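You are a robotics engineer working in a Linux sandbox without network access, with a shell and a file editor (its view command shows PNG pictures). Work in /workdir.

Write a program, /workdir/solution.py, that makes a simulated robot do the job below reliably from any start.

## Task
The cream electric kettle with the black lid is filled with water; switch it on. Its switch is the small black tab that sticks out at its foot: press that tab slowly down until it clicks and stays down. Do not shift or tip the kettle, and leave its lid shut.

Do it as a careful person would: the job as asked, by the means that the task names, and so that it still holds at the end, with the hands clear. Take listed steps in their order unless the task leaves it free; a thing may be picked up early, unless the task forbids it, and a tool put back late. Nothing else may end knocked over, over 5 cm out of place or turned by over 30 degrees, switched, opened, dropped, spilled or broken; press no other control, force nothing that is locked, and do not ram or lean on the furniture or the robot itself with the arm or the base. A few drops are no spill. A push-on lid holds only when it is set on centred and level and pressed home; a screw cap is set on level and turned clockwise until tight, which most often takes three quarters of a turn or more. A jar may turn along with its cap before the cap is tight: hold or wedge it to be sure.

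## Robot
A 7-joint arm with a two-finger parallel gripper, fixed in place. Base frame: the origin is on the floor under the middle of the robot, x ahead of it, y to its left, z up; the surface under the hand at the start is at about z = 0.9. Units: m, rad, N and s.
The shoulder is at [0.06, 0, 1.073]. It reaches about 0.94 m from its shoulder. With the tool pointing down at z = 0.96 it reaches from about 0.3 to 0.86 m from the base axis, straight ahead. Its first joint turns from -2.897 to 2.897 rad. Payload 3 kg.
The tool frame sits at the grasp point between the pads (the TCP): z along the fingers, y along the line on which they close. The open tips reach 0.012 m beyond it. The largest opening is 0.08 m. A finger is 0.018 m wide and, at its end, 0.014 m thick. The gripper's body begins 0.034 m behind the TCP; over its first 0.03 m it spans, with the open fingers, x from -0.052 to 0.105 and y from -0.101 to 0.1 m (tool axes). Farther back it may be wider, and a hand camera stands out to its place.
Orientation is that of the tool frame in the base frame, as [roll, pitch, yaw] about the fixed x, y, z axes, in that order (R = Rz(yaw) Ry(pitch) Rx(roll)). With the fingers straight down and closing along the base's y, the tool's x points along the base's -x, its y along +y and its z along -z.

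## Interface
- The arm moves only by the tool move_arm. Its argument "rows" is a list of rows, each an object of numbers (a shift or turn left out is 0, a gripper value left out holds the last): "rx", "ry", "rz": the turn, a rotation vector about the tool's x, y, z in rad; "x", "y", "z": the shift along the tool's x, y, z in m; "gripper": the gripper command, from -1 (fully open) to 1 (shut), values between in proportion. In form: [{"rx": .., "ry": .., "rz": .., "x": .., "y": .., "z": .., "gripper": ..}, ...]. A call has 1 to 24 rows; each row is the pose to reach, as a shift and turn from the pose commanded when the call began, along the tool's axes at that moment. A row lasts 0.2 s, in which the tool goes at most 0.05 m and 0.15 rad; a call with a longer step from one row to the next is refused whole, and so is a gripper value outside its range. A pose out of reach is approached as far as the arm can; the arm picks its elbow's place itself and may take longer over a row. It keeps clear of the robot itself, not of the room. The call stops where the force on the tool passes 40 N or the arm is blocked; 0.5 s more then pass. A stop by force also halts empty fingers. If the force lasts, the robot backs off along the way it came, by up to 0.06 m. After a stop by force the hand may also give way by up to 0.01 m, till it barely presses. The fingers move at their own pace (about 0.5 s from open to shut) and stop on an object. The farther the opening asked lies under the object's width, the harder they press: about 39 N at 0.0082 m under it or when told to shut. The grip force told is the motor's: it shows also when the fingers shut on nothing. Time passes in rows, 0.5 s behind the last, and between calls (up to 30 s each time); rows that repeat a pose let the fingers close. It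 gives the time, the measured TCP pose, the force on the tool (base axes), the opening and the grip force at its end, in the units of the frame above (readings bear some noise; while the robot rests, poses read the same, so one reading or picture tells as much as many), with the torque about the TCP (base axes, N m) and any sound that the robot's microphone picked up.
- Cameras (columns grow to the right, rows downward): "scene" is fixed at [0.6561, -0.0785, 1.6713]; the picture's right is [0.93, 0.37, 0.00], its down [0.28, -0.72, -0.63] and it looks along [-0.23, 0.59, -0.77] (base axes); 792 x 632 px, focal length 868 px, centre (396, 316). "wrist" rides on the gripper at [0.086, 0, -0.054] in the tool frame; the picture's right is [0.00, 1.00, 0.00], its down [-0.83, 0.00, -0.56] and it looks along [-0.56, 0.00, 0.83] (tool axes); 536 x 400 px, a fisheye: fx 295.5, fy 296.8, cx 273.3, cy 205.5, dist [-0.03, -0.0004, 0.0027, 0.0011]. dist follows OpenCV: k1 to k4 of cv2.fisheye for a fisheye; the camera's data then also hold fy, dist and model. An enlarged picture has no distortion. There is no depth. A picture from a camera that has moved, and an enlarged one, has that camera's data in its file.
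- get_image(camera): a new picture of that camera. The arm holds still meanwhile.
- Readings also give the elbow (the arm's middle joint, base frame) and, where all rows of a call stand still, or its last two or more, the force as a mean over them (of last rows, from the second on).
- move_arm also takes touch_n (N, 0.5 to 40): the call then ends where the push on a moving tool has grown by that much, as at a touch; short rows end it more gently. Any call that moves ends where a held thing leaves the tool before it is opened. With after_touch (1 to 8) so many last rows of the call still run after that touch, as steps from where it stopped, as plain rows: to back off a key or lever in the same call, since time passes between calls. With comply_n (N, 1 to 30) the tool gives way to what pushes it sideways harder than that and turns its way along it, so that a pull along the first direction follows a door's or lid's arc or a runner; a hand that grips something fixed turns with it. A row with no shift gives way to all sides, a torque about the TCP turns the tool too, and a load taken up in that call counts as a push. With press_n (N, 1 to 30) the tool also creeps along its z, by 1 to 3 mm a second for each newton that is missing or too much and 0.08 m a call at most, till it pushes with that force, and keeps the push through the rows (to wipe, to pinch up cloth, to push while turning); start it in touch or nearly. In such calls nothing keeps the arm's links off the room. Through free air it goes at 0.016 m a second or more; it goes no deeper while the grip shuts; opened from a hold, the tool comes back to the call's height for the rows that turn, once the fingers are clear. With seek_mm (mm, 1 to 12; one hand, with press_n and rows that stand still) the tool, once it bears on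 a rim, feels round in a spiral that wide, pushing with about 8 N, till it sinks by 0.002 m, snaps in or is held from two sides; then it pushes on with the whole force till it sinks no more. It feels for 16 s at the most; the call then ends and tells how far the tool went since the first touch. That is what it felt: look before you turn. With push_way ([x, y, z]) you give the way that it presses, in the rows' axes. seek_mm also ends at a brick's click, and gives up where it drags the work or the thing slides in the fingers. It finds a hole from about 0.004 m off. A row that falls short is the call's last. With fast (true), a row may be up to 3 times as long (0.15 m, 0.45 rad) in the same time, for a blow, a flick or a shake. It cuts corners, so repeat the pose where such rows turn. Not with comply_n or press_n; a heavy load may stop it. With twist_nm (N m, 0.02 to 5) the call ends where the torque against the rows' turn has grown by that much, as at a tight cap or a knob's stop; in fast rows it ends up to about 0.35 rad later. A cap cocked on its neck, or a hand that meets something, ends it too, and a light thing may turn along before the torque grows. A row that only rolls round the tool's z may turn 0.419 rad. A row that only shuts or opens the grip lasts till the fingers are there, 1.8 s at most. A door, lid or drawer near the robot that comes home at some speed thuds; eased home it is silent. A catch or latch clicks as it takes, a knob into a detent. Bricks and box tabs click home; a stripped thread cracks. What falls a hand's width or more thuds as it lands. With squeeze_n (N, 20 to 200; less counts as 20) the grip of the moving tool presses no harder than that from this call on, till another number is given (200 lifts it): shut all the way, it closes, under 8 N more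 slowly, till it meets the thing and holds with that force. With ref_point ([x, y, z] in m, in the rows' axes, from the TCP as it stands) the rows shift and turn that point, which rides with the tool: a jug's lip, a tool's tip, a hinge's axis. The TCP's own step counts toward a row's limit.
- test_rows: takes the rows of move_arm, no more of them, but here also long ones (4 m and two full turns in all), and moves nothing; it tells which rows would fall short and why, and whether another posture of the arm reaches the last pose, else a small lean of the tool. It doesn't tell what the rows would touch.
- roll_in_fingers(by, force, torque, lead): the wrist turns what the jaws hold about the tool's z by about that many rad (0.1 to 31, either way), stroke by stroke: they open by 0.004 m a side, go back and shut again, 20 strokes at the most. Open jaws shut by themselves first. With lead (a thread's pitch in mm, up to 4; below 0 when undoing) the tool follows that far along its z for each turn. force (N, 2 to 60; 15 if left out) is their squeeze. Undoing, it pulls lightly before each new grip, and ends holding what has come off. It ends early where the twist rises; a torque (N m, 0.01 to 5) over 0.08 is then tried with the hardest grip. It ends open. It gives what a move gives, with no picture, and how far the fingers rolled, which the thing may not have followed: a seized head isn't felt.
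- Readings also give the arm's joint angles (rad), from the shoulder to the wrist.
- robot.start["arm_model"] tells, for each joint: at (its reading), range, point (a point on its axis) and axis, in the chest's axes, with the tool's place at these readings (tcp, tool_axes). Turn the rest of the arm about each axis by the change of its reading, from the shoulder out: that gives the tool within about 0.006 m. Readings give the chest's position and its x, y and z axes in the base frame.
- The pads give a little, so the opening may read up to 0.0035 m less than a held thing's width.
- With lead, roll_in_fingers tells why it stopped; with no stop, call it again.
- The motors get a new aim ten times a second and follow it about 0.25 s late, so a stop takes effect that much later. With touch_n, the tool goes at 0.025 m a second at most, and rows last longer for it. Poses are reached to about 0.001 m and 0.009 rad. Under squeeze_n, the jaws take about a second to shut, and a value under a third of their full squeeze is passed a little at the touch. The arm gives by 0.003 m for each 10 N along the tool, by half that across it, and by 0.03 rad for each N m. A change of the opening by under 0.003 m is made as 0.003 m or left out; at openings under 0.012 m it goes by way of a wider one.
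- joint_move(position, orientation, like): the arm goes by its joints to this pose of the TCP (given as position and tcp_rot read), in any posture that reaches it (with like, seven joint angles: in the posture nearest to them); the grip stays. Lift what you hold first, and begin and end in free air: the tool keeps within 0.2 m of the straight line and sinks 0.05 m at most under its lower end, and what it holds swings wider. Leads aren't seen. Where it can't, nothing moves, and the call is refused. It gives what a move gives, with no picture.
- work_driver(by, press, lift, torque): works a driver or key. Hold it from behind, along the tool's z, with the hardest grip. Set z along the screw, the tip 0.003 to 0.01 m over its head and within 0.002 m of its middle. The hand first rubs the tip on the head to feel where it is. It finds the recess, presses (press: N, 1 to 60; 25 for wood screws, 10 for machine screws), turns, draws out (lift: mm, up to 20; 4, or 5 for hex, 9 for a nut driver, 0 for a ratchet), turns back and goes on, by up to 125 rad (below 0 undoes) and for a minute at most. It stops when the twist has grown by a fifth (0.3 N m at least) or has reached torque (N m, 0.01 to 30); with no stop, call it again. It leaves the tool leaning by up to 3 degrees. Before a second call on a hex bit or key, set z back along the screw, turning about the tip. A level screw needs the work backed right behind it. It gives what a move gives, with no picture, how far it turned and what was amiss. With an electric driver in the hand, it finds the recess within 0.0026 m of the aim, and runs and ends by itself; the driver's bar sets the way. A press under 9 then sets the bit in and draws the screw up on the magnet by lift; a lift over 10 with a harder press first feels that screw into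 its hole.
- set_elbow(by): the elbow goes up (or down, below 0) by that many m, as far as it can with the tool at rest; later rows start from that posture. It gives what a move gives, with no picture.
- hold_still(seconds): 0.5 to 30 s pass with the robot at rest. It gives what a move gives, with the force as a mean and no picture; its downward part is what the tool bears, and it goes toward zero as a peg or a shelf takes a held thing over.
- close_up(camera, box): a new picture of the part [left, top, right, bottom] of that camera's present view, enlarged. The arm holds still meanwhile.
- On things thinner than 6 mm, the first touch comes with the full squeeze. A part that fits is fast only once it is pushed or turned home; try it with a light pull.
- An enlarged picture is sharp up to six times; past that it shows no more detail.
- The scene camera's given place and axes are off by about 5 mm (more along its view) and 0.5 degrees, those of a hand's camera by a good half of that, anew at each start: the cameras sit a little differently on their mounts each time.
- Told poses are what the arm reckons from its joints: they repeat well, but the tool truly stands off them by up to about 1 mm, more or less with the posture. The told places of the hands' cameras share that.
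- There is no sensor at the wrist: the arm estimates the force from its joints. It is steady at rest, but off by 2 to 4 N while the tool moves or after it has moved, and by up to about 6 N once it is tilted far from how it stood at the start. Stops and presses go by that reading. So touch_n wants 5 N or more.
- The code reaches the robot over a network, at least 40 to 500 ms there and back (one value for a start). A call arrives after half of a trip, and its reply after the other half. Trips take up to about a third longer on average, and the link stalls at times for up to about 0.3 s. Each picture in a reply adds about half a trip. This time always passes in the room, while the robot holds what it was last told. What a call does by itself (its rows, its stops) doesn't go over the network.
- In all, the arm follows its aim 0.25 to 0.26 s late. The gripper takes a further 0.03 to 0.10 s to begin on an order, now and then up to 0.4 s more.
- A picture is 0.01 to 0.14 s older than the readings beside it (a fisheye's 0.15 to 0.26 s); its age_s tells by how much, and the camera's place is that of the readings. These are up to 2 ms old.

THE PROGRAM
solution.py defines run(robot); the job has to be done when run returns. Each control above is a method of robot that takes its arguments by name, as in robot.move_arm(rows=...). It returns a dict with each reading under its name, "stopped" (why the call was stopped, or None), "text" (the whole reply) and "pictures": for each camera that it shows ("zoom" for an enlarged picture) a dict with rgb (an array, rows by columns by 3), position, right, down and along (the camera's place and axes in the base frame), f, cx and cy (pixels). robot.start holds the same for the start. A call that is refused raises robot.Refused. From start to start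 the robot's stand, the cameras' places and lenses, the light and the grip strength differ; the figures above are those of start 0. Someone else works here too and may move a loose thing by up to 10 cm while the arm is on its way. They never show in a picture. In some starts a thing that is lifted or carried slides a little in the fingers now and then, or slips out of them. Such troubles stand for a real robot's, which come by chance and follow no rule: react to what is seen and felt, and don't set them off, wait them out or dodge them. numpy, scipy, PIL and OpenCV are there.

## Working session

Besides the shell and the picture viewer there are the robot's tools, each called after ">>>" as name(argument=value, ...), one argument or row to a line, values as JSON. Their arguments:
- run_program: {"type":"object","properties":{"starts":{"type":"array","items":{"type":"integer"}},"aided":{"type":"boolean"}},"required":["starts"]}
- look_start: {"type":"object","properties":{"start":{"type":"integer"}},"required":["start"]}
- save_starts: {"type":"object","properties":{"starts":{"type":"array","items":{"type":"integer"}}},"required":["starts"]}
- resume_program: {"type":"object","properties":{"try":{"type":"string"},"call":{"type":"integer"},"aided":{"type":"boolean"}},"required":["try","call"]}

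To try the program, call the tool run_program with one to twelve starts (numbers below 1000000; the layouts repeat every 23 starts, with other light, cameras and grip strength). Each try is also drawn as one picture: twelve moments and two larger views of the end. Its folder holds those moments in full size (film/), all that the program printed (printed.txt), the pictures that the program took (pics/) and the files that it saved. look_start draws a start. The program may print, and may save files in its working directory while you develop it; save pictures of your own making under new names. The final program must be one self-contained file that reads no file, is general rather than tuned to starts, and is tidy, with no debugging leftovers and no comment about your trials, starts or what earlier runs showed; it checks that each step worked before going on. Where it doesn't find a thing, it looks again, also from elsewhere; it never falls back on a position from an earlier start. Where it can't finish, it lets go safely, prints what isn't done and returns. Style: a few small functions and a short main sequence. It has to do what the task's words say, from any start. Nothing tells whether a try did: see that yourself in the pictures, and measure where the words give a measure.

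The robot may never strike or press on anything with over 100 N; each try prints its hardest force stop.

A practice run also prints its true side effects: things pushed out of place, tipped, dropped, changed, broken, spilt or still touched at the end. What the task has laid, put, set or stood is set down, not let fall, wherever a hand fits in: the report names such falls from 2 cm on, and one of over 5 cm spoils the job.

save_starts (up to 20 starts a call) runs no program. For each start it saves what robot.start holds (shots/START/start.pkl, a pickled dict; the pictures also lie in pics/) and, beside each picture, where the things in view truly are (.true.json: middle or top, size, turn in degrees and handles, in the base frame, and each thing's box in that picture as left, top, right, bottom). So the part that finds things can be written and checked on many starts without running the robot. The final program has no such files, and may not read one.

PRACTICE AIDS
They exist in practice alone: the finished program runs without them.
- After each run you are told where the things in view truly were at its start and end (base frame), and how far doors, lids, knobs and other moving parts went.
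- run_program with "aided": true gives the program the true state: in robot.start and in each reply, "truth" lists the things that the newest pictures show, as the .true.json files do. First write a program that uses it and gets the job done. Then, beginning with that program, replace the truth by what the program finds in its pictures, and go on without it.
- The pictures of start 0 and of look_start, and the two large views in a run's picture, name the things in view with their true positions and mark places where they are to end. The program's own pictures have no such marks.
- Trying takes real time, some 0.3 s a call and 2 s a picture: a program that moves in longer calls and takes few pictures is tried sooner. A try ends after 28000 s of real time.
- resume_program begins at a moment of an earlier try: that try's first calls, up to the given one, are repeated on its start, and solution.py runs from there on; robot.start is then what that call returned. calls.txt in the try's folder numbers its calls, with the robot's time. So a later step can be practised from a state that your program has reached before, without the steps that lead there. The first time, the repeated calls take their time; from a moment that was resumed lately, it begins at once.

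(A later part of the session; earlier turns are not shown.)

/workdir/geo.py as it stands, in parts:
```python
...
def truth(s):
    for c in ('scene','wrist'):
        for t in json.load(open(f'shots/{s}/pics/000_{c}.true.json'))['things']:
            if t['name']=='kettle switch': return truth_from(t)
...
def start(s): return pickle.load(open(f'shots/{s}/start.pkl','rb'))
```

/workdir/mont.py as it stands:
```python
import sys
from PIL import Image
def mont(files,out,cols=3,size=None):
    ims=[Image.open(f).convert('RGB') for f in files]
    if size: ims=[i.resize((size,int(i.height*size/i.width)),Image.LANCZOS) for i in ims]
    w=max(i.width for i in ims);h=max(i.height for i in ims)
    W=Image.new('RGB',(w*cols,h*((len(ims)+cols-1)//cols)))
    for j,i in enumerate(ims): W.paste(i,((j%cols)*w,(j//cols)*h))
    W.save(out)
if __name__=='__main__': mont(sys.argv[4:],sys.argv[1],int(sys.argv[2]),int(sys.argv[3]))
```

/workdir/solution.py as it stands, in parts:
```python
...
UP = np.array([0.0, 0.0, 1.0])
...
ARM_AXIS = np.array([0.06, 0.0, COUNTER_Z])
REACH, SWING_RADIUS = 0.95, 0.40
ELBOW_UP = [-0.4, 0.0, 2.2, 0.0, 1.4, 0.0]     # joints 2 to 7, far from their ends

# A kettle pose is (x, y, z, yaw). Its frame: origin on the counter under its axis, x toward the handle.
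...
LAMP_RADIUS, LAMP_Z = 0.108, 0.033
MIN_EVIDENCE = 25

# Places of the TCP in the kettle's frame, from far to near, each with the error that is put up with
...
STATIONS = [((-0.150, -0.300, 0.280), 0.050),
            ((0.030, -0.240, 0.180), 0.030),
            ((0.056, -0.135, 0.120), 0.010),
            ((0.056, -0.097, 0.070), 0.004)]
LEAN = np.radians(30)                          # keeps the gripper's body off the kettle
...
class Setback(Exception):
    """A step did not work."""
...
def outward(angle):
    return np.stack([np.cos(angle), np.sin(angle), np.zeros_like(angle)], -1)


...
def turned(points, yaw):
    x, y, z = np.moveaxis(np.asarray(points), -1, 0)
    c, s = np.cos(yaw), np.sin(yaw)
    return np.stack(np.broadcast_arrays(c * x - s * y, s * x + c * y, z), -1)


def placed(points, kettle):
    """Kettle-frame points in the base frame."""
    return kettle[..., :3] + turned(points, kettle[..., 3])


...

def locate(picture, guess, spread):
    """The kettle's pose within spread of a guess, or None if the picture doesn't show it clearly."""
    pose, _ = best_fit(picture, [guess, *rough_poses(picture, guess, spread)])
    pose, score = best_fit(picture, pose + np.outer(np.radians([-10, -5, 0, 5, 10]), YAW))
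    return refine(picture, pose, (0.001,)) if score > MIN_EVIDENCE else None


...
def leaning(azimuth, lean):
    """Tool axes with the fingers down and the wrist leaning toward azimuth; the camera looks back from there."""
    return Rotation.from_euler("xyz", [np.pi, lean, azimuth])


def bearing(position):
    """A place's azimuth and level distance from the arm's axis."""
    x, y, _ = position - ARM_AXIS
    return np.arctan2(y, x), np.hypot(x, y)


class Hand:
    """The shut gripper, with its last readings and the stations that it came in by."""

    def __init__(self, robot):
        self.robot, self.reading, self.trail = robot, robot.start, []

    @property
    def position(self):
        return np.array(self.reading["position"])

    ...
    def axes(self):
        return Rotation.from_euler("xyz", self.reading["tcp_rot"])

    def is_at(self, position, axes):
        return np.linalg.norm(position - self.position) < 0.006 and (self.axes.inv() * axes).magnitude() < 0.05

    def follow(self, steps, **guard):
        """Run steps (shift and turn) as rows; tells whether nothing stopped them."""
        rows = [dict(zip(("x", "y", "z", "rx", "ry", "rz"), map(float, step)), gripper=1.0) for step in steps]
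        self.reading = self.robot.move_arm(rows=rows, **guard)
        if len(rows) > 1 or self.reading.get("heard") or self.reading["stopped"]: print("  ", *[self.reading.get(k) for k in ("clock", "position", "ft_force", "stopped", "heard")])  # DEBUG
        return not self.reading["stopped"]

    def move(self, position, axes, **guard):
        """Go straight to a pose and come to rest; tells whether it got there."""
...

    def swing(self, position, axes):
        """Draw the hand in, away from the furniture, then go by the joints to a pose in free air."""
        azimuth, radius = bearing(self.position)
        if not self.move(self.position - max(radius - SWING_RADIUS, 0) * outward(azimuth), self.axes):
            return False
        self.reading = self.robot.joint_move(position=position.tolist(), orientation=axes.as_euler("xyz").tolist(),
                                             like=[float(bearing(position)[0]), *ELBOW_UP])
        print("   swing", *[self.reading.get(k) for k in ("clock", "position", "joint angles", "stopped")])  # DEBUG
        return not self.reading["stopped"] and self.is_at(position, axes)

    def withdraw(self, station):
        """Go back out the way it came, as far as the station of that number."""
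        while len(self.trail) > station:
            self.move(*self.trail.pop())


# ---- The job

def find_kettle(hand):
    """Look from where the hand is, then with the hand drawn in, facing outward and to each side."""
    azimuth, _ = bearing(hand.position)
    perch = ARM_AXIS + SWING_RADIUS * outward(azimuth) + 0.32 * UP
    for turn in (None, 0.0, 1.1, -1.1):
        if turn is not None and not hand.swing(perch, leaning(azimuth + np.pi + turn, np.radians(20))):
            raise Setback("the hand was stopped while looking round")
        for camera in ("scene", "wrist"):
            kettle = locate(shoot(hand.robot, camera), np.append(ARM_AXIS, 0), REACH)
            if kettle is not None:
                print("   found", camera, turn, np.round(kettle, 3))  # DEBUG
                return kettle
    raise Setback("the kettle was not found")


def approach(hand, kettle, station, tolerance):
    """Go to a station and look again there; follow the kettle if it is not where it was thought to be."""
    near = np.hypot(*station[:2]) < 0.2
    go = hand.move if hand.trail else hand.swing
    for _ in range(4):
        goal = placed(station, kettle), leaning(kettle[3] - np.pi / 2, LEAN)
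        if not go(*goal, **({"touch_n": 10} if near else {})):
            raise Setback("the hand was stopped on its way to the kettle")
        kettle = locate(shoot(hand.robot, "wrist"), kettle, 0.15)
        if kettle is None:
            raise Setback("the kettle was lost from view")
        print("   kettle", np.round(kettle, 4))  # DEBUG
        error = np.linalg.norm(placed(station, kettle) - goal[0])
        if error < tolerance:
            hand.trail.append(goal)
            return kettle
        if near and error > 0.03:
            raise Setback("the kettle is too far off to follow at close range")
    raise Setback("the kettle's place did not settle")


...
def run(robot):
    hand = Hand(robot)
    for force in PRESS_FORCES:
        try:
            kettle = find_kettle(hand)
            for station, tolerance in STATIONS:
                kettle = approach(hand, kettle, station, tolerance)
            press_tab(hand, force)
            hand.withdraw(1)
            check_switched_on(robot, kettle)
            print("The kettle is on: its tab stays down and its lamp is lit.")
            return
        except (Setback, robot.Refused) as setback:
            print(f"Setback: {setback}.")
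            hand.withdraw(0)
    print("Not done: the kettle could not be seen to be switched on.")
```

```bash
cd /workdir && head -30 runs/009_start11/printed.txt; head -12 runs/009_start15/calls.txt | cut -c1-400; head -20 runs/009_start11/calls.txt | cut -c1-300; ls runs/009_start11; python -c "
from geo import *
import pprint; pprint.pprint(start(11)['arm_model'])"
```

```text
   ev 65.0
   found scene None [0.117 0.671 0.906 0.746]
   4.6 [0.1896, 0.3775, 1.297] [-1.2, -0.5, 0.5] None None
   swing 8.8 [0.2101, 0.3492, 1.1855] [1.834, -0.906, -0.679, 2.498, -0.084, 1.133, -1.0] None
   ev 70.0
   kettle [0.116  0.6793 0.9053 0.7607]
   13.6 [0.3043, 0.5262, 1.0863] [-0.4, -0.5, -0.7] None None
   ev 53.0
   kettle [0.1163 0.6767 0.907  0.7879]
   18.1 [0.288, 0.5567, 1.0674] [-1.9, -0.2, -0.9] None None
   19.3 [0.2884, 0.5564, 1.0672] [-2.7, -0.6, -0.9] None None
   20.5 [0.2878, 0.5572, 1.0672] [-2.8, -0.8, -0.9] None None
Setback: the hand was stopped on its way to the kettle.
   22.1 [0.3027, 0.5263, 1.0843] [-0.7, -1.5, -1.6] None None
   24.9 [0.2101, 0.3493, 1.1868] [-0.6, -2.6, -0.3] None None
   ev 16.0
   ev 68.0
   found wrist None [0.116 0.679 0.905 0.761]
   31.2 [0.2102, 0.3496, 1.1866] [-0.6, -2.6, -0.3] None None
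   swing 32.5 [0.2149, 0.3586, 1.1851] [2.073, -1.042, -0.829, 2.463, -0.311, 1.166, -0.824] None
   ev 70.0
   kettle [0.116  0.6793 0.9053 0.7658]
   37.0 [0.3042, 0.5272, 1.0861] [-1.6, -2.0, -0.2] None None
   ev 54.0
   kettle [0.1163 0.678  0.9067 0.7778]
   41.3 [0.2878, 0.5558, 1.0676] [-1.3, -1.4, 0.4] None None
   42.4 [0.2877, 0.5562, 1.0676] [-1.4, -1.0, 0.2] None None
   43.6 [0.2876, 0.556, 1.0664] [-1.3, -0.9, 0.2] None None
Setback: the hand was stopped on its way to the kettle.
   45.1 [0.3042, 0.527, 1.0855] [-2.9, -1.2, -0.5] None None
1 0.1 s get_image
2 4.0 s move_arm
3 4.9 s move_arm
4 5.8 s move_arm
5 6.0 s get_image
6 9.4 s move_arm
7 10.3 s move_arm
8 11.2 s move_arm
9 11.4 s get_image
10 14.6 s move_arm
11 15.5 s move_arm
12 16.4 s move_arm
1 0.3 s get_image
2 4.6 s move_arm
3 8.8 s joint_move
4 9.3 s get_image
5 13.6 s move_arm
6 14.1 s get_image
7 18.1 s move_arm
8 19.3 s move_arm
9 20.5 s move_arm
10 22.1 s move_arm
11 24.9 s move_arm
12 25.3 s get_image
13 28.1 s get_image
14 31.2 s move_arm
15 32.5 s joint_move
16 33.0 s get_image
17 37.0 s move_arm
18 37.5 s get_image
19 41.3 s move_arm
20 42.4 s move_arm
calls.txt
film
film.png
pics
printed.txt
solution.py
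{'at': [1.23709, -0.15568, 0.00314, 1.66382, 0.00052, 1.63345, 1.24058],
 'axis': [[0.0, 0.0, 1.0],
          [-0.9449, 0.3275, 0.0],
          [-0.0507, -0.1464, 0.9879],
          [-0.9459, 0.3245, -0.0005],
          [0.3238, 0.944, 0.0626],
          [-0.9459, 0.3245, 0.0],
          [0.0, 0.0, -1.0]],
 'point': [[0.06, 0.0, 0.0],
           [0.06, 0.0, 0.0],
           [0.044, -0.0463, 0.3122],
           [0.0704, 0.0308, 0.325],
           [0.193, 0.3885, 0.4313],
           [0.193, 0.3885, 0.4313],
           [0.2216, 0.4717, 0.3243]],
 'range': [[-2.86234, 2.86234],
           [-1.72788, 1.72788],
           [-2.86234, 2.86234],
           [0.10472, 3.03687],
           [-2.86234, 2.86234],
           [-0.57596, 3.12414],
           [-3.64774, 2.07694]],
 'slides': [False, False, False, False, False, False, False],
 'tcp': [0.2216, 0.4717, 0.2243],
 'tool_axes': [[-1.0, 0.0001, 0.0], [0.0001, 1.0, 0.0], [0.0, 0.0, -1.0]]}
```

View /workdir/runs/009_start11/film.png

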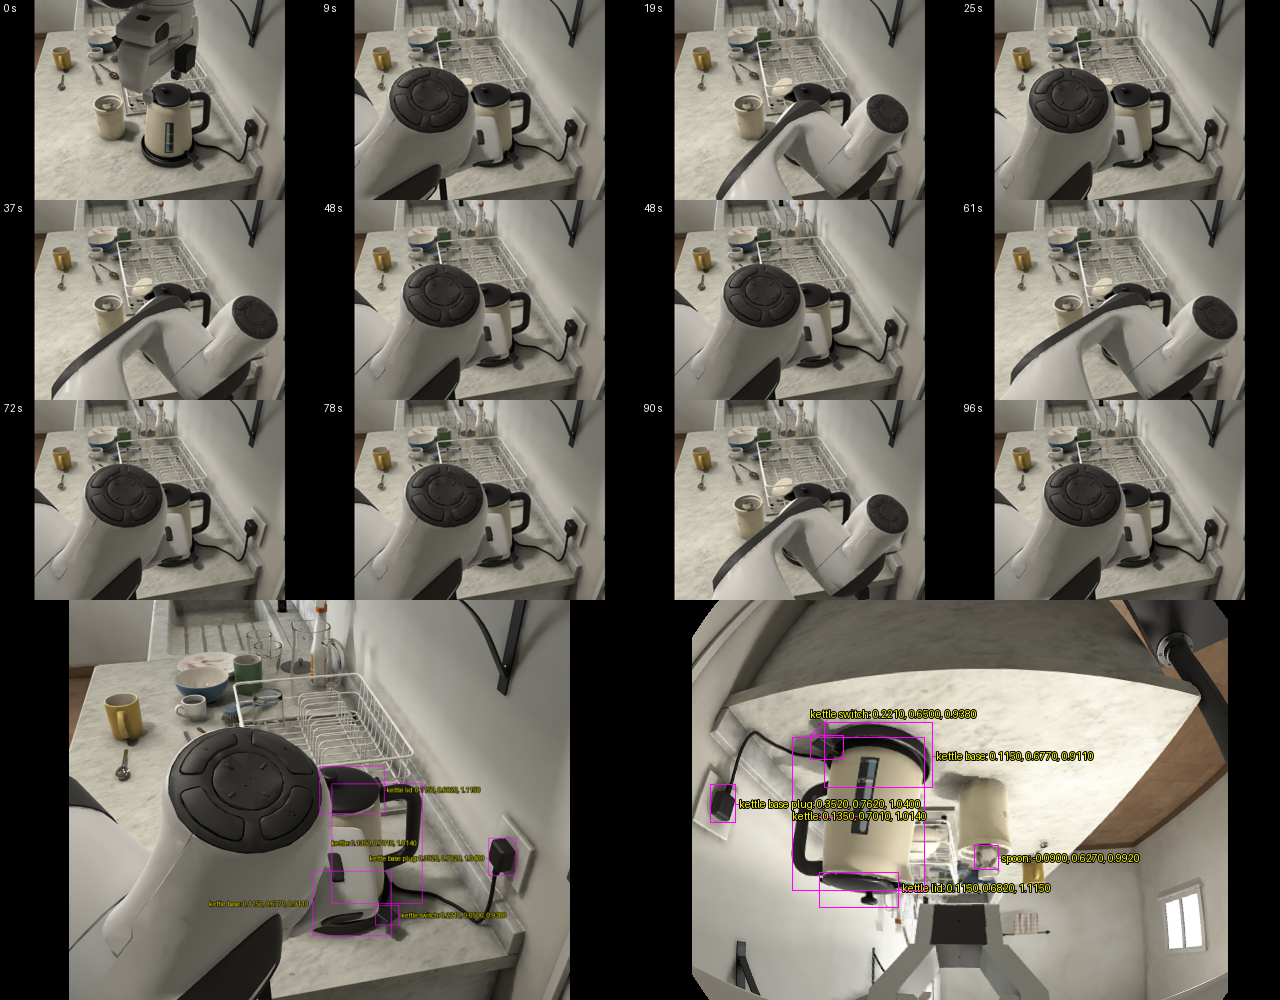

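```bash
cd /workdir && cat > ik.py <<'E'
from geo import *
import solution as S
from scipy.spatial.transform import Rotation as R
from scipy.optimize import least_squares
np.set_printoptions(precision=2,suppress=True,linewidth=200)
M=start(11)['arm_model'];AT=np.array(M['at']);AX=np.array(M['axis']);PT=np.array(M['point'])+[0,0,1.0731];RG=np.array(M['range'])
def fk(q,allpts=False):
    Rr=np.eye(3);t=np.zeros(3);P=[]
    for i in range(7):
        P.append(Rr@PT[i]+t)
        Ri=R.from_rotvec(AX[i]/np.linalg.norm(AX[i])*(q[i]-AT[i])).as_matrix(); t=t+Rr@(PT[i]-Ri@PT[i]); Rr=Rr@Ri
    p=Rr@(np.array(M['tcp'])+[0,0,1.0731])+t; A=Rr@np.array(M['tool_axes']).T
    return (p,A,np.array(P)) if allpts else (p,A)
def ik(p,A,like,w=np.ones(7)):
    def f(q):
        pp,AA=fk(q); return np.r_[(pp-p)*300,R.from_matrix(A.T@AA).as_rotvec()*100,(q-like)*w]
    return least_squares(f,like,bounds=(RG[:,0],RG[:,1])).x
K={'A':np.array([0.560,0.450,0.9,0]),'B':np.array([0.113,0.679,0.9,np.pi/4]),'C':np.array([0.148,0.714,0.9,np.pi/4])}
if __name__=='__main__':
  for n,k in K.items():
    for st,_ in S.STATIONS:
        p=S.placed(st,k);A=S.leaning(k[3]-np.pi/2,S.LEAN).as_matrix();az=S.bearing(p)[0]
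        q=ik(p,A,np.array([az,0,0,2,0,1.4,-1.2]),np.array([0,0,3,0,0,0,0.]))
        q1=ik(p,A,np.array([az,-0.4,0,2.2,0,1.4,0]))
        print(n,st,'az %.2f r %.2f'%S.bearing(p),q,q1)
E
python ik.py
```

```text
A (-0.15, -0.3, 0.28) az 0.40 r 0.38 [ 0.17 -0.65 -0.    2.48  0.54  1.27 -1.55] [ 0.8  -0.77 -0.49  2.5   0.16  1.13 -1.23]
A (0.03, -0.24, 0.18) az 0.38 r 0.57 [ 0.25  0.01 -0.    2.1   0.62  0.99 -1.66] [ 0.31  0.01 -0.06  2.1   0.62  0.99 -1.66]
A (0.056, -0.135, 0.12) az 0.52 r 0.64 [ 0.43  0.24 -0.    1.96  0.67  0.82 -1.58] [ 0.28  0.24  0.15  1.97  0.62  0.81 -1.55]
A (0.056, -0.097, 0.07) az 0.57 r 0.66 [ 0.49  0.36  0.    1.93  0.72  0.73 -1.6 ] [ 0.24  0.37  0.28  1.94  0.6   0.68 -1.52]
B (-0.15, -0.3, 0.28) az 1.16 r 0.39 [ 0.93 -0.6  -0.    2.43  0.54  1.27 -1.58] [ 1.55 -0.7  -0.49  2.46  0.2   1.14 -1.29]
B (0.03, -0.24, 0.18) az 1.14 r 0.58 [ 1.01  0.05 -0.    2.04  0.61  1.01 -1.67] [ 1.03  0.05 -0.02  2.04  0.61  1.01 -1.67]
B (0.056, -0.135, 0.12) az 1.28 r 0.65 [ 1.19  0.28 -0.    1.91  0.66  0.85 -1.59] [ 1.02  0.28  0.18  1.91  0.6   0.83 -1.55]
B (0.056, -0.097, 0.07) az 1.33 r 0.67 [ 1.25  0.39  0.    1.88  0.71  0.75 -1.6 ] [ 0.98  0.4   0.3   1.89  0.56  0.7  -1.52]
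C (-0.15, -0.3, 0.28) az 1.11 r 0.44 [ 0.91 -0.44 -0.    2.31  0.55  1.25 -1.61] [ 1.45 -0.5  -0.45  2.33  0.33  1.16 -1.43]
C (0.03, -0.24, 0.18) az 1.11 r 0.63 [ 0.99  0.19 -0.    1.86  0.6   1.06 -1.66] [ 0.9   0.19  0.09  1.86  0.58  1.05 -1.65]
C (0.056, -0.135, 0.12) az 1.24 r 0.69 [ 1.15  0.41 -0.    1.71  0.63  0.92 -1.57] [ 0.92  0.42  0.27  1.72  0.5   0.88 -1.5 ]
C (0.056, -0.097, 0.07) az 1.29 r 0.71 [ 1.21  0.52  0.    1.68  0.66  0.83 -1.57] [ 0.91  0.54  0.35  1.7   0.44  0.76 -1.45]
```

```bash
cd /workdir && cat > ik2.py <<'E'
from ik import *
def like(p,A):
    az=S.bearing(p)[0]; yaw=np.arctan2(A[1,0],A[0,0]); j7=(az-yaw+np.pi/4)%(2*np.pi)-np.pi-np.pi/4
    return np.array([az,0,0,2,0,1.2,j7])
def shelfd(P,k):
    Q=(P-k[:3])@Rz(k[3]); d=np.stack([np.maximum(0.016-Q[:,0],0),np.maximum(-0.11-Q[:,1],0),np.maximum(np.maximum(0.52-Q[:,2],Q[:,2]-0.54),0)],1); return np.linalg.norm(d,axis=1).min()
def pts(q):
    p,A,P=fk(q,True); return np.array([p-A[:,2]*t for t in np.linspace(0,0.26,10)]+[P[4]])
def path(q0,q1,k):
    ts=np.linspace(0,1,21);ps=np.array([fk(q0+t*(q1-q0))[0] for t in ts]); d=[shelfd(pts(q0+t*(q1-q0)),k) for t in ts]
    u=(ps[-1]-ps[0]);u/=np.linalg.norm(u);dev=np.linalg.norm(np.cross(ps-ps[0],u),axis=1).max()
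    return 'dev %.3f shelf %.3f->min %.3f minz %.3f kettle %.3f'%(dev,d[0],min(d),ps[:,2].min(),np.hypot(*(ps-k[:3])[:,:2].T).min())
for s in range(40):
    d=start(s);k=truth(s);q0=np.array(d['joint angles'])
    A=S.leaning(k[3]-np.pi/2,S.LEAN).as_matrix();p=S.placed(S.STATIONS[0][0],k);q=ik(p,A,like(p,A))
    print(s,path(q0,q,k),like(np.array(d['position']),R.from_euler('xyz',d['tcp_rot']).as_matrix())[6].round(2),q0[6])
    if s<3:
        p=S.placed(S.STATIONS[1][0],k);q1=ik(p,A,like(p,A));print('   ',like(p,A),q,q1,path(q,q1,k))
E
python ik2.py
```

```text
0 dev 0.006 shelf 0.202->min 0.200 minz 1.180 kettle 0.237 0.75 0.744
    [ 0.38  0.    0.    2.    0.    1.2  -1.19] [ 0.45 -0.68 -0.22  2.49  0.39  1.19 -1.42] [ 0.31  0.01 -0.06  2.1   0.62  0.99 -1.66] dev 0.018 shelf 0.329->min 0.275 minz 1.080 kettle 0.242
1 dev 0.020 shelf 0.311->min 0.247 minz 1.180 kettle 0.279 1.79 1.593
    [ 1.14  0.    0.    2.    0.    1.2  -1.22] [ 1.21 -0.62 -0.22  2.45  0.41  1.2  -1.47] [ 1.05  0.05 -0.04  2.04  0.61  1.01 -1.67] dev 0.017 shelf 0.329->min 0.275 minz 1.080 kettle 0.242
2 dev 0.024 shelf 0.339->min 0.245 minz 1.180 kettle 0.276 1.78 1.641
    [ 1.11  0.    0.    2.    0.    1.2  -1.24] [ 1.16 -0.45 -0.21  2.31  0.46  1.2  -1.54] [ 0.97  0.19  0.02  1.86  0.59  1.06 -1.65] dev 0.016 shelf 0.329->min 0.274 minz 1.080 kettle 0.242
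3 dev 0.047 shelf 0.332->min 0.185 minz 1.180 kettle 0.218 1.22 1.22
4 dev 0.015 shelf 0.434->min 0.329 minz 1.180 kettle 0.335 0.59 0.565
5 dev 0.022 shelf 0.272->min 0.231 minz 1.180 kettle 0.259 1.63 1.428
6 dev 0.003 shelf 0.335->min 0.329 minz 1.180 kettle 0.335 0.15 0.091
7 dev 0.014 shelf 0.229->min 0.216 minz 1.180 kettle 0.251 1.57 1.452
8 dev 0.009 shelf 0.295->min 0.273 minz 1.180 kettle 0.310 1.51 1.381
9 dev 0.027 shelf 0.234->min 0.199 minz 1.180 kettle 0.218 1.7 1.511
10 dev 0.007 shelf 0.259->min 0.248 minz 1.180 kettle 0.292 1.46 1.405
11 dev 0.007 shelf 0.142->min 0.142 minz 1.180 kettle 0.234 1.24 1.241
12 dev 0.001 shelf 0.184->min 0.184 minz 1.180 kettle 0.268 1.19 1.187
13 dev 0.000 shelf 0.226->min 0.226 minz 1.180 kettle 0.322 1.09 1.075
14 dev 0.002 shelf 0.257->min 0.257 minz 1.180 kettle 0.335 1.06 1.042
15 dev 0.046 shelf 0.354->min 0.201 minz 1.180 kettle 0.234 1.99 1.979
16 dev 0.005 shelf 0.237->min 0.235 minz 1.180 kettle 0.281 1.4 1.384
17 dev 0.006 shelf 0.420->min 0.329 minz 1.180 kettle 0.335 0.74 0.682
18 dev 0.003 shelf 0.210->min 0.210 minz 1.180 kettle 0.294 1.17 1.161
19 dev 0.047 shelf 0.430->min 0.230 minz 1.180 kettle 0.265 2.02 2.014
20 dev 0.008 shelf 0.218->min 0.204 minz 1.180 kettle 0.234 1.51 1.456
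21 dev 0.002 shelf 0.270->min 0.270 minz 1.180 kettle 0.335 1.06 1.047
22 dev 0.010 shelf 0.219->min 0.201 minz 1.180 kettle 0.228 1.53 1.464
23 dev 0.017 shelf 0.446->min 0.329 minz 1.180 kettle 0.335 -0.22 -0.173
24 dev 0.006 shelf 0.262->min 0.257 minz 1.180 kettle 0.301 1.51 1.363
25 dev 0.021 shelf 0.485->min 0.329 minz 1.180 kettle 0.335 0.5 0.49
26 dev 0.023 shelf 0.339->min 0.249 minz 1.180 kettle 0.287 1.1 1.077
27 dev 0.002 shelf 0.340->min 0.329 minz 1.180 kettle 0.335 0.91 0.883
28 dev 0.038 shelf 0.370->min 0.225 minz 1.180 kettle 0.252 1.92 1.815
29 dev 0.026 shelf 0.361->min 0.241 minz 1.180 kettle 0.284 1.18 1.292
30 dev 0.008 shelf 0.352->min 0.326 minz 1.180 kettle 0.335 0.8 0.775
31 dev 0.024 shelf 0.280->min 0.224 minz 1.180 kettle 0.249 1.68 1.496
32 dev 0.022 shelf 0.473->min 0.329 minz 1.180 kettle 0.335 0.49 0.483
33 dev 0.017 shelf 0.336->min 0.278 minz 1.180 kettle 0.311 1.63 1.419
34 dev 0.016 shelf 0.429->min 0.329 minz 1.180 kettle 0.335 0.59 0.581
35 dev 0.002 shelf 0.227->min 0.227 minz 1.180 kettle 0.313 1.13 1.114
36 dev 0.014 shelf 0.385->min 0.325 minz 1.180 kettle 0.335 0.68 0.675
37 dev 0.025 shelf 0.287->min 0.249 minz 1.180 kettle 0.272 1.65 1.37
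38 dev 0.001 shelf 0.248->min 0.248 minz 1.180 kettle 0.335 1.1 1.075
39 dev 0.014 shelf 0.325->min 0.312 minz 1.180 kettle 0.335 1.18 1.283
```

```bash
cd /workdir && python - <<'E'
s=open('solution.py').read()
def sub(a,b,new):
    global s
    i=s.index(a); j=s.index(b,i) if b else len(s)
    s=s[:i]+new+s[j:]
def rep(a,b):
    global s
    assert s.count(a)==1,a
    s=s.replace(a,b)
rep('''REACH, SWING_RADIUS = 0.95, 0.40
ELBOW_UP = [-0.4, 0.0, 2.2, 0.0, 1.4, 0.0]     # joints 2 to 7, far from their ends
''','''ELBOW_UP = [0.0, 0.0, 2.0, 0.0, 1.2]           # joints 2 to 6
''')
rep('MIN_EVIDENCE = 25\n','''SEARCH = {"spread": 0.95, "enough": 25}         # all over the arm's reach
TRACK = {"spread": 0.15, "enough": 18}          # round the place where it was last seen
''')
rep('def locate(picture, guess, spread):','def locate(picture, guess, spread, enough):')
rep('''"""The kettle's pose within spread of a guess, or None if the picture doesn't show it clearly."""''','''"""The kettle's pose within spread of a guess, or None without enough evidence of it."""''')
rep('score > MIN_EVIDENCE','score > enough')
rep('np.append(ARM_AXIS, 0), REACH)','np.append(ARM_AXIS, 0), **SEARCH)')
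rep('kettle, 0.15)','kettle, **TRACK)')
rep('((0.056, -0.097, 0.070), 0.004)]','((0.056, -0.097, 0.070), 0.006)]')
sub('def bearing','class Hand','''def azimuth_of(position):
    return np.arctan2(*(position - ARM_AXIS)[1::-1])


''')
sub('    def swing','# ---- The job','''    def swing(self, position, axes):
        """Go through free air by the joints, to a posture with the elbow up; tells whether it got there."""
        azimuth, angles = azimuth_of(position), axes.as_euler("xyz")
        roll = (azimuth - angles[2] + np.pi / 4) % (2 * np.pi) - 1.25 * np.pi     # within the last joint's range
        self.reading = self.robot.joint_move(position=position.tolist(), orientation=angles.tolist(),
                                             like=[float(azimuth), *ELBOW_UP, float(roll)])
        print("   swing", *[self.reading.get(k) for k in ("clock", "position", "joint angles", "stopped")])  # DEBUG
        return not self.reading["stopped"] and self.is_at(position, axes)

    def shut(self):
        self.follow(np.zeros((1, 6)))
        if self.reading["grip_width"] > 0.005:
            raise Setback("the fingers did not shut")

    def withdraw(self, station):
        """Go back out the way it came, as far as the station of that number."""
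        while len(self.trail) > station:
            self.move(*self.trail.pop())


''')
rep('''    azimuth, _ = bearing(hand.position)
    perch = ARM_AXIS + SWING_RADIUS * outward(azimuth) + 0.32 * UP''','''    azimuth = azimuth_of(hand.position)
    perch = ARM_AXIS + 0.40 * outward(azimuth) + 0.32 * UP''')
rep('''    go = hand.move if hand.trail else hand.swing
''','')
rep('''        if not go(*goal, **({"touch_n": 10} if near else {})):''','''        if not (hand.move(*goal, touch_n=10) if near else hand.swing(*goal)):''')
rep('''        try:
            kettle = find''','''        try:
            hand.shut()
            kettle = find''')
rep('''("clock", "position", "ft_force", "stopped", "heard")''','''("clock", "position", "joint angles", "stopped", "heard")''')
open('solution.py','w').write(s)
E
python -c "import solution"; ls runs/009_start17/pics; python mont.py pics/m.png 2 800 $(ls runs/009_start17/pics/*wrist.png | tail -4)
```

```text
000_scene.json
000_scene.png
000_wrist.json
000_wrist.png
001_scene.json
001_scene.png
002_wrist.json
002_wrist.png
006_scene.json
006_scene.png
007_wrist.json
007_wrist.png
011_wrist.json
011_wrist.png
014_wrist.json
014_wrist.png
017_wrist.json
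017_wrist.png
020_wrist.json
020_wrist.png
022_wrist.json
022_wrist.png
043_wrist.json
043_wrist.png
```

View /workdir/pics/m.png

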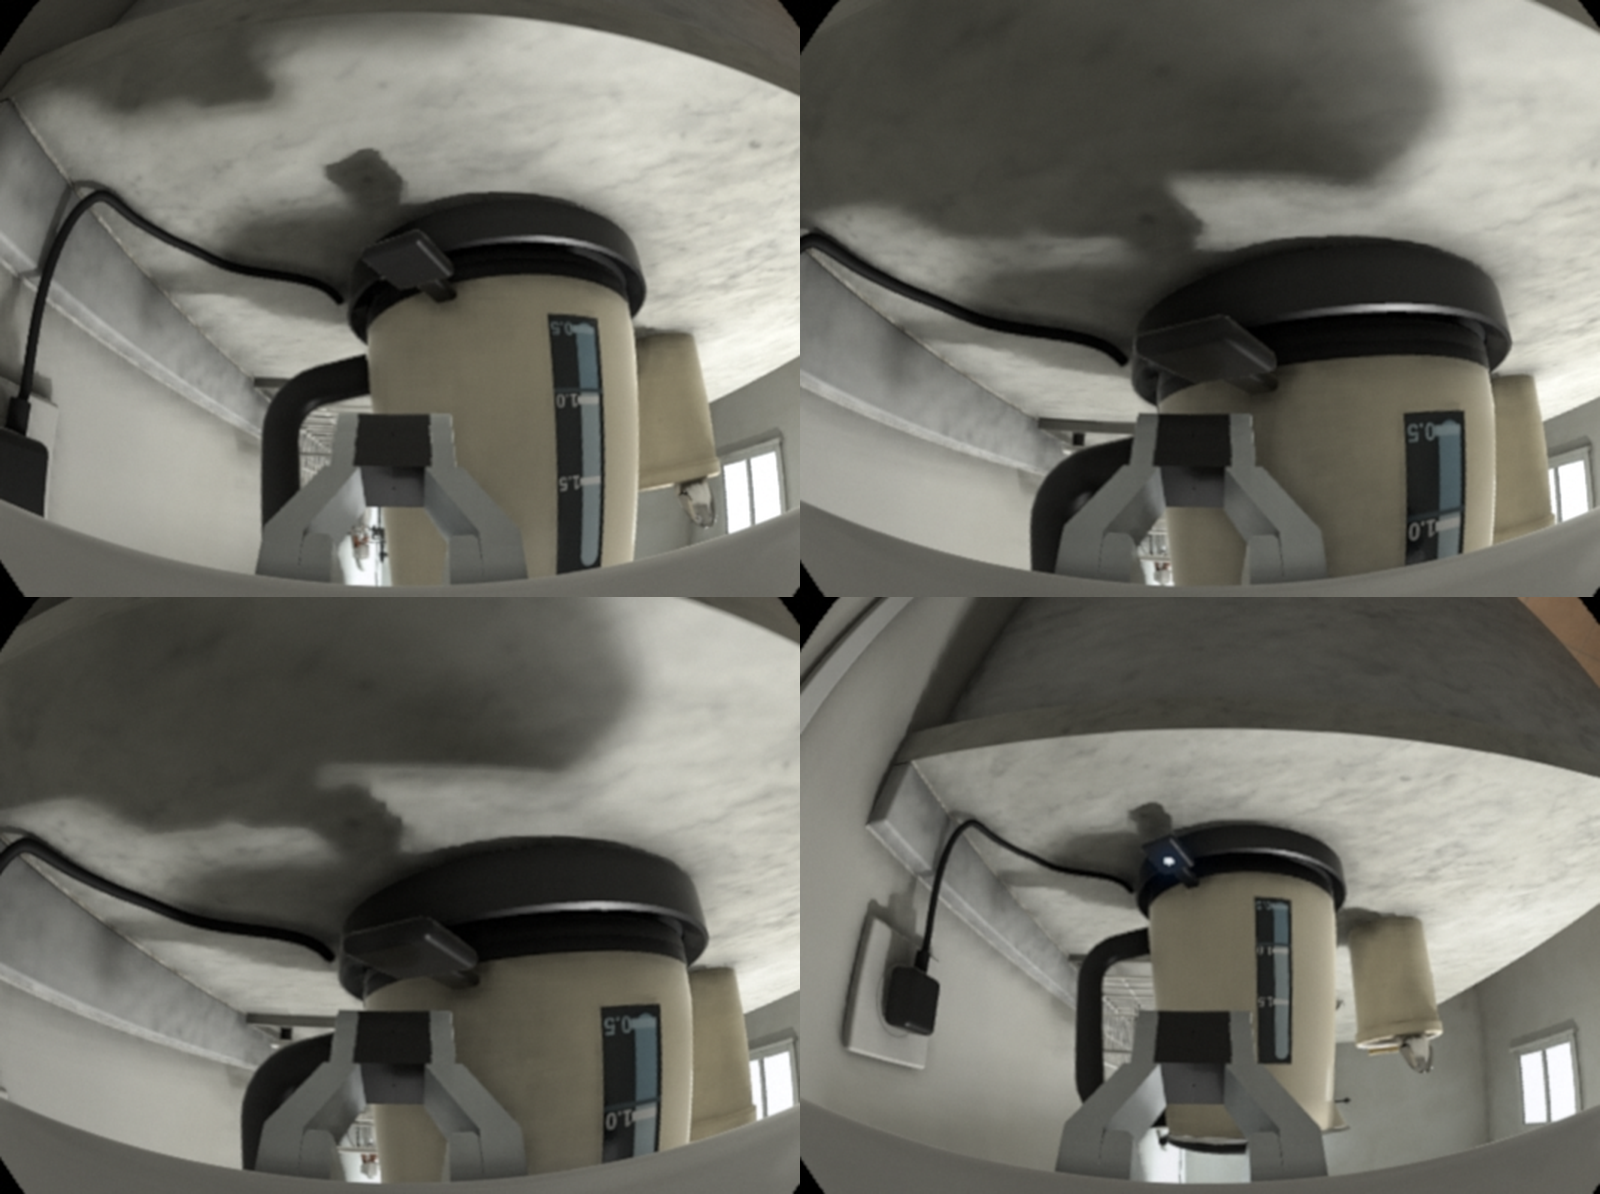

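>>> run_program(
  starts=[15,11,3,36],
  aided=true,
)

```text
start 15: the program ran to its end; ended at 49 s after 31 calls; force stops 0; side effects: none; picture: runs/010_start15/film.png
truly, at the start (base frame, m): kettle switch middle [0.221, 0.65, 0.938], turned to -0.0 degrees (shut 0.0, open 14.0); spoon middle [-0.09, 0.627, 0.992], turned -45.0 degrees; utensil crock middle [-0.095, 0.633, 0.965], turned -45.0 degrees; kettle lid middle [0.115, 0.682, 1.115], turned to -0.0 degrees (shut 0.0, open 82.0)
truly, at the end (base frame, m): kettle switch middle [0.22, 0.65, 0.928], turned to 14.0 degrees (shut 0.0, open 14.0); kettle base plug middle [0.352, 0.762, 1.04], turned -45.0 degrees; kettle lid middle [0.115, 0.682, 1.115], turned to -0.0 degrees (shut 0.0, open 82.0); kettle middle [0.135, 0.701, 1.014], turned 45.0 degrees; kettle base cord middle [0.293, 0.752, 0.926]; kettle base middle [0.115, 0.677, 0.911], turned -45.0 degrees; spoon middle [-0.09, 0.627, 0.992], turned -45.0 degrees; utensil crock middle [-0.095, 0.633, 0.965], turned -45.0 degrees
truly, parts that move: kettle switch turns from 0 (shut) to 14 (open) degrees: -0 at the start, -0 to 14 on the way, 14 at the end; kettle lid turns from 0 (shut) to 82 (open) degrees: -0 at the start, -0 to -0 on the way, -0 at the end; dishwasher wall switch turns from -7 (shut) to 7 (open) degrees: 7 at the start, 7 to 7 on the way, 7 at the end
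   ev 71.0
   found scene None [0.115 0.681 0.901 0.75 ]
   swing 9.7 [0.2097, 0.36, 1.1815] [1.042, -0.634, -0.072, 2.464, 0.499, 1.223, -1.494] None
   ev 70.0
   kettle [0.1117 0.6797 0.9037 0.7749]
   swing 13.3 [0.3013, 0.5296, 1.0836] [0.63, 0.042, 0.391, 2.053, 0.595, 1.004, -1.644] None
   ev 54.0
   kettle [0.1133 0.6787 0.905  0.7847]
   20.9 [0.2483, 0.6218, 1.0252] [0.695, 0.302, 0.531, 1.927, 0.469, 0.787, -1.466] None None
   ev 51.0
   kettle [0.114  0.6783 0.9047 0.7959]
   25.8 [0.2226, 0.6508, 0.9741] [0.766, 0.438, 0.532, 1.89, 0.414, 0.682, -1.443] None None
   ev 39.0
   kettle [0.1147 0.677  0.9047 0.8178]
   42.4 [0.2219, 0.6516, 0.951] [0.771, 0.48, 0.531, 1.897, 0.408, 0.639, -1.457] None click
   43.5 [0.2229, 0.6505, 0.9745] [0.761, 0.436, 0.536, 1.894, 0.412, 0.675, -1.435] None None
   45.0 [0.2482, 0.6224, 1.0249] [0.677, 0.307, 0.552, 1.925, 0.459, 0.787, -1.466] None None
   47.0 [0.3008, 0.5298, 1.0842] [0.513, 0.042, 0.513, 2.054, 0.588, 0.997, -1.637] None None
   lamp 245.0 106.0
The kettle is on: its tab stays down and its lamp is lit.

start 11: the program ran to its end; ended at 57 s after 32 calls; force stops 0; side effects: none; picture: runs/010_start11/film.png
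truly, at the start (base frame, m): kettle switch middle [0.221, 0.65, 0.938], turned to -0.0 degrees (shut 0.0, open 14.0); kettle lid middle [0.115, 0.682, 1.115], turned to -0.0 degrees (shut 0.0, open 82.0); kettle middle [0.135, 0.701, 1.014], turned 45.0 degrees; kettle base plug middle [0.352, 0.762, 1.04], turned -45.0 degrees; spoon middle [-0.09, 0.627, 0.992], turned -45.0 degrees
truly, at the end (base frame, m): kettle switch middle [0.22, 0.65, 0.928], turned to 14.0 degrees (shut 0.0, open 14.0); kettle base plug middle [0.352, 0.762, 1.04], turned -45.0 degrees; kettle lid middle [0.115, 0.682, 1.115], turned to -0.0 degrees (shut 0.0, open 82.0); kettle middle [0.135, 0.701, 1.014], turned 45.0 degrees; kettle base cord middle [0.293, 0.752, 0.926]; kettle base middle [0.115, 0.677, 0.911], turned -45.0 degrees; spoon middle [-0.09, 0.627, 0.992], turned -45.0 degrees; utensil crock middle [-0.095, 0.633, 0.965], turned -45.0 degrees
truly, parts that move: kettle switch turns from 0 (shut) to 14 (open) degrees: -0 at the start, -0 to 14 on the way, 14 at the end; kettle lid turns from 0 (shut) to 82 (open) degrees: -0 at the start, -0 to -0 on the way, -0 at the end
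   ev 72.0
   found scene None [0.116 0.673 0.905 0.745]
   swing 9.3 [0.2089, 0.3508, 1.1849] [1.037, -0.665, -0.077, 2.477, 0.489, 1.239, -1.487] None
   ev 71.0
   kettle [0.1167 0.6787 0.9057 0.7603]
   swing 13.4 [0.3036, 0.5257, 1.0856] [0.639, 0.028, 0.375, 2.063, 0.597, 0.998, -1.641] None
   ev 55.0
   kettle [0.1173 0.676  0.908  0.7923]
   21.5 [0.2526, 0.6207, 1.0279] [0.688, 0.302, 0.529, 1.918, 0.468, 0.805, -1.475] None None
   ev 53.0
   kettle [0.117  0.6777 0.907  0.777 ]
   27.0 [0.2252, 0.6474, 0.9773] [0.759, 0.424, 0.532, 1.904, 0.426, 0.677, -1.435] None None
   ev 39.0
   kettle [0.1167 0.6757 0.907  0.8116]
   48.9 [0.2257, 0.6472, 0.9508] [0.763, 0.469, 0.531, 1.915, 0.421, 0.628, -1.456] None click
   50.3 [0.2248, 0.6481, 0.9775] [0.757, 0.421, 0.536, 1.909, 0.419, 0.661, -1.426] None None
   52.0 [0.2526, 0.6205, 1.0286] [0.668, 0.305, 0.55, 1.915, 0.457, 0.81, -1.475] None None
   54.2 [0.3045, 0.526, 1.0854] [0.508, 0.033, 0.508, 2.059, 0.59, 0.998, -1.634] None None
   lamp 231.0 101.0
The kettle is on: its tab stays down and its lamp is lit.

start 3: the program ran to its end; ended at 46 s after 27 calls; force stops 0; side effects: none; picture: runs/010_start3/film.png
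truly, at the start (base frame, m): kettle switch middle [0.616, 0.353, 0.938], turned to -0.0 degrees (shut 0.0, open 14.0); spoon middle [0.38, 0.557, 0.992], turned -90.0 degrees; utensil crock middle [0.38, 0.565, 0.965], turned -90.0 degrees; kettle lid middle [0.564, 0.45, 1.115], turned to -0.0 degrees (shut 0.0, open 82.0); kettle middle [0.592, 0.45, 1.014], turned 0.0 degrees; kettle base middle [0.56, 0.448, 0.911], turned -90.0 degrees
truly, at the end (base frame, m): kettle switch middle [0.615, 0.354, 0.928], turned to 14.0 degrees (shut 0.0, open 14.0); dishwasher wall switch middle [0.785, 0.18, 1.143], turned to 7.0 degrees (shut -7.0, open 7.0); kettle base plug middle [0.788, 0.34, 1.04], turned -90.0 degrees; kettle lid middle [0.564, 0.45, 1.115], turned to -0.0 degrees (shut 0.0, open 82.0); kettle middle [0.592, 0.45, 1.014], turned 0.0 degrees; kettle base cord middle [0.739, 0.374, 0.926]; kettle base middle [0.56, 0.448, 0.911], turned -90.0 degrees; spoon middle [0.38, 0.557, 0.992], turned -90.0 degrees; utensil crock middle [0.38, 0.565, 0.965], turned -90.0 degrees
truly, parts that move: kettle switch turns from 0 (shut) to 14 (open) degrees: -0 at the start, -0 to 14 on the way, 14 at the end; kettle lid turns from 0 (shut) to 82 (open) degrees: -0 at the start, -0 to -0 on the way, -0 at the end; dishwasher wall switch turns from -7 (shut) to 7 (open) degrees: 7 at the start, 7 to 7 on the way, 7 at the end
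   ev 71.0
   found scene None [ 0.558  0.448  0.907 -0.007]
   swing 8.8 [0.406, 0.1496, 1.1872] [0.241, -0.674, -0.056, 2.477, 0.504, 1.264, -1.508] None
   ev 65.0
   kettle [ 0.5613  0.451   0.8997 -0.0076]
   swing 12.6 [0.5897, 0.2108, 1.0798] [0.192, 0.005, 0.059, 2.103, 0.618, 0.988, -1.649] None
   ev 51.0
   kettle [0.56   0.445  0.902  0.0171]
   20.2 [0.6186, 0.3113, 1.0218] [0.284, 0.244, 0.14, 1.957, 0.621, 0.827, -1.566] None None
   ev 50.0
   kettle [ 0.5613  0.4487  0.8997 -0.0062]
   25.5 [0.6167, 0.3509, 0.9698] [0.326, 0.358, 0.178, 1.944, 0.653, 0.688, -1.569] None None
   ev 35.0
   kettle [ 0.5633  0.445   0.9003 -0.0113]
   39.3 [0.617, 0.3511, 0.9517] [0.323, 0.387, 0.187, 1.948, 0.668, 0.656, -1.593] None click
   40.5 [0.6165, 0.351, 0.9694] [0.326, 0.36, 0.178, 1.941, 0.644, 0.695, -1.548] None None
   42.1 [0.6182, 0.3109, 1.0218] [0.271, 0.244, 0.155, 1.958, 0.62, 0.826, -1.569] None None
   43.9 [0.589, 0.2104, 1.0801] [0.166, 0.002, 0.086, 2.108, 0.621, 0.981, -1.656] None None
   lamp 222.0 90.0
The kettle is on: its tab stays down and its lamp is lit.

start 36: the program ran to its end; ended at 57 s after 36 calls; force stops 0; side effects: none; picture: runs/010_start36/film.png
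truly, at the start (base frame, m): kettle switch middle [0.221, 0.65, 0.938], turned to -0.0 degrees (shut 0.0, open 14.0); dishwasher wall switch middle [0.463, 0.647, 1.143], turned to 7.0 degrees (shut -7.0, open 7.0)
truly, at the end (base frame, m): kettle switch middle [0.22, 0.65, 0.928], turned to 14.0 degrees (shut 0.0, open 14.0); dishwasher wall switch middle [0.463, 0.647, 1.143], turned to 7.0 degrees (shut -7.0, open 7.0); kettle base plug middle [0.352, 0.762, 1.04], turned -45.0 degrees; kettle lid middle [0.115, 0.682, 1.115], turned to -0.0 degrees (shut 0.0, open 82.0); kettle middle [0.135, 0.701, 1.014], turned 45.0 degrees; kettle base cord middle [0.293, 0.752, 0.926]; kettle base middle [0.115, 0.677, 0.911], turned -45.0 degrees; spoon middle [-0.09, 0.627, 0.992], turned -45.0 degrees; utensil crock middle [-0.095, 0.633, 0.965], turned -45.0 degrees
truly, parts that move: kettle switch turns from 0 (shut) to 14 (open) degrees: -0 at the start, -0 to 14 on the way, 14 at the end; dishwasher wall switch turns from -7 (shut) to 7 (open) degrees: 7 at the start, 7 to 7 on the way, 7 at the end; kettle lid turns from 0 (shut) to 82 (open) degrees: -0 at the start, -0 to -0 on the way, -0 at the end
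   ev 18.0
   ev 4.0
   swing 7.3 [0.3705, 0.2523, 1.2199] [0.67, -0.719, 0.009, 2.454, 0.01, 1.056, -0.01] None
   ev 18.0
   ev 19.0
   swing 14.4 [0.3705, 0.2525, 1.2199] [0.525, -0.586, 0.007, 2.304, 0.34, 1.325, -1.316] None
   ev 19.0
   ev 53.0
   found wrist 1.1 [0.113 0.675 0.898 0.77 ]
   swing 20.9 [0.2136, 0.3552, 1.1773] [1.031, -0.63, -0.079, 2.468, 0.497, 1.236, -1.527] None
   ev 66.0
   kettle [0.1123 0.6773 0.8997 0.7661]
   swing 24.3 [0.3005, 0.5254, 1.0796] [0.656, 0.03, 0.363, 2.077, 0.604, 0.986, -1.644] None
   ev 50.0
   kettle [0.1127 0.6743 0.9007 0.7934]
   31.7 [0.2474, 0.6192, 1.0205] [0.703, 0.302, 0.52, 1.934, 0.473, 0.792, -1.489] None None
   ev 52.0
   kettle [0.112  0.6753 0.9013 0.793 ]
   36.5 [0.2203, 0.647, 0.9718] [0.771, 0.426, 0.527, 1.915, 0.435, 0.663, -1.456] None None
   ev 38.0
   kettle [0.1133 0.674  0.9017 0.813 ]
   50.7 [0.2206, 0.6473, 0.9506] [0.775, 0.464, 0.525, 1.922, 0.431, 0.623, -1.471] None click
   51.8 [0.2205, 0.6469, 0.9709] [0.773, 0.428, 0.525, 1.911, 0.424, 0.667, -1.436] None None
   53.3 [0.2488, 0.6193, 1.0212] [0.682, 0.305, 0.539, 1.934, 0.471, 0.789, -1.487] None None
   55.2 [0.3002, 0.5249, 1.0796] [0.522, 0.03, 0.499, 2.08, 0.607, 0.983, -1.646] None None
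   lamp 237.0 124.0
The kettle is on: its tab stays down and its lamp is lit.
```

```bash
cd /workdir && cp solution.py main_v3.py && cat >> solution.py <<'E'


_find, _approach, _press, _n = find_kettle, approach, press_tab, {"find": 0, "press": 0, "app": 0}
_rng = np.random.default_rng()
def _off(d):
    a = _rng.uniform(0, 2 * np.pi); o = np.array([d * np.cos(a), d * np.sin(a), 0, _rng.uniform(-0.3, 0.3)]); print("   FAKE", o.round(3)); return o
def find_kettle(hand):
    _n["find"] += 1
    k = _find(hand)
    return k + _off(0.1) if _n["find"] == 1 else k
def approach(hand, kettle, station, tolerance):
    _n["app"] += 1
    k = _approach(hand, kettle, station, tolerance)
    if _n["app"] == 1: k = k + _off(0.08)
    if _n["app"] == 2: k = k + [*turned([0, -0.06, 0], k[3]), 0]
    return k
def press_tab(hand, force):
    _n["press"] += 1
    if _n["press"] > 1: _press(hand, force)
E
sed -i 's/^        if len(rows) > 1 or self.reading.get("heard") or self.reading\["stopped"\]: print/        if self.reading.get("heard") or self.reading["stopped"]: print/; /print("   swing"/d; /print("   ev"/d' solution.py
```

```text
(no output)
```

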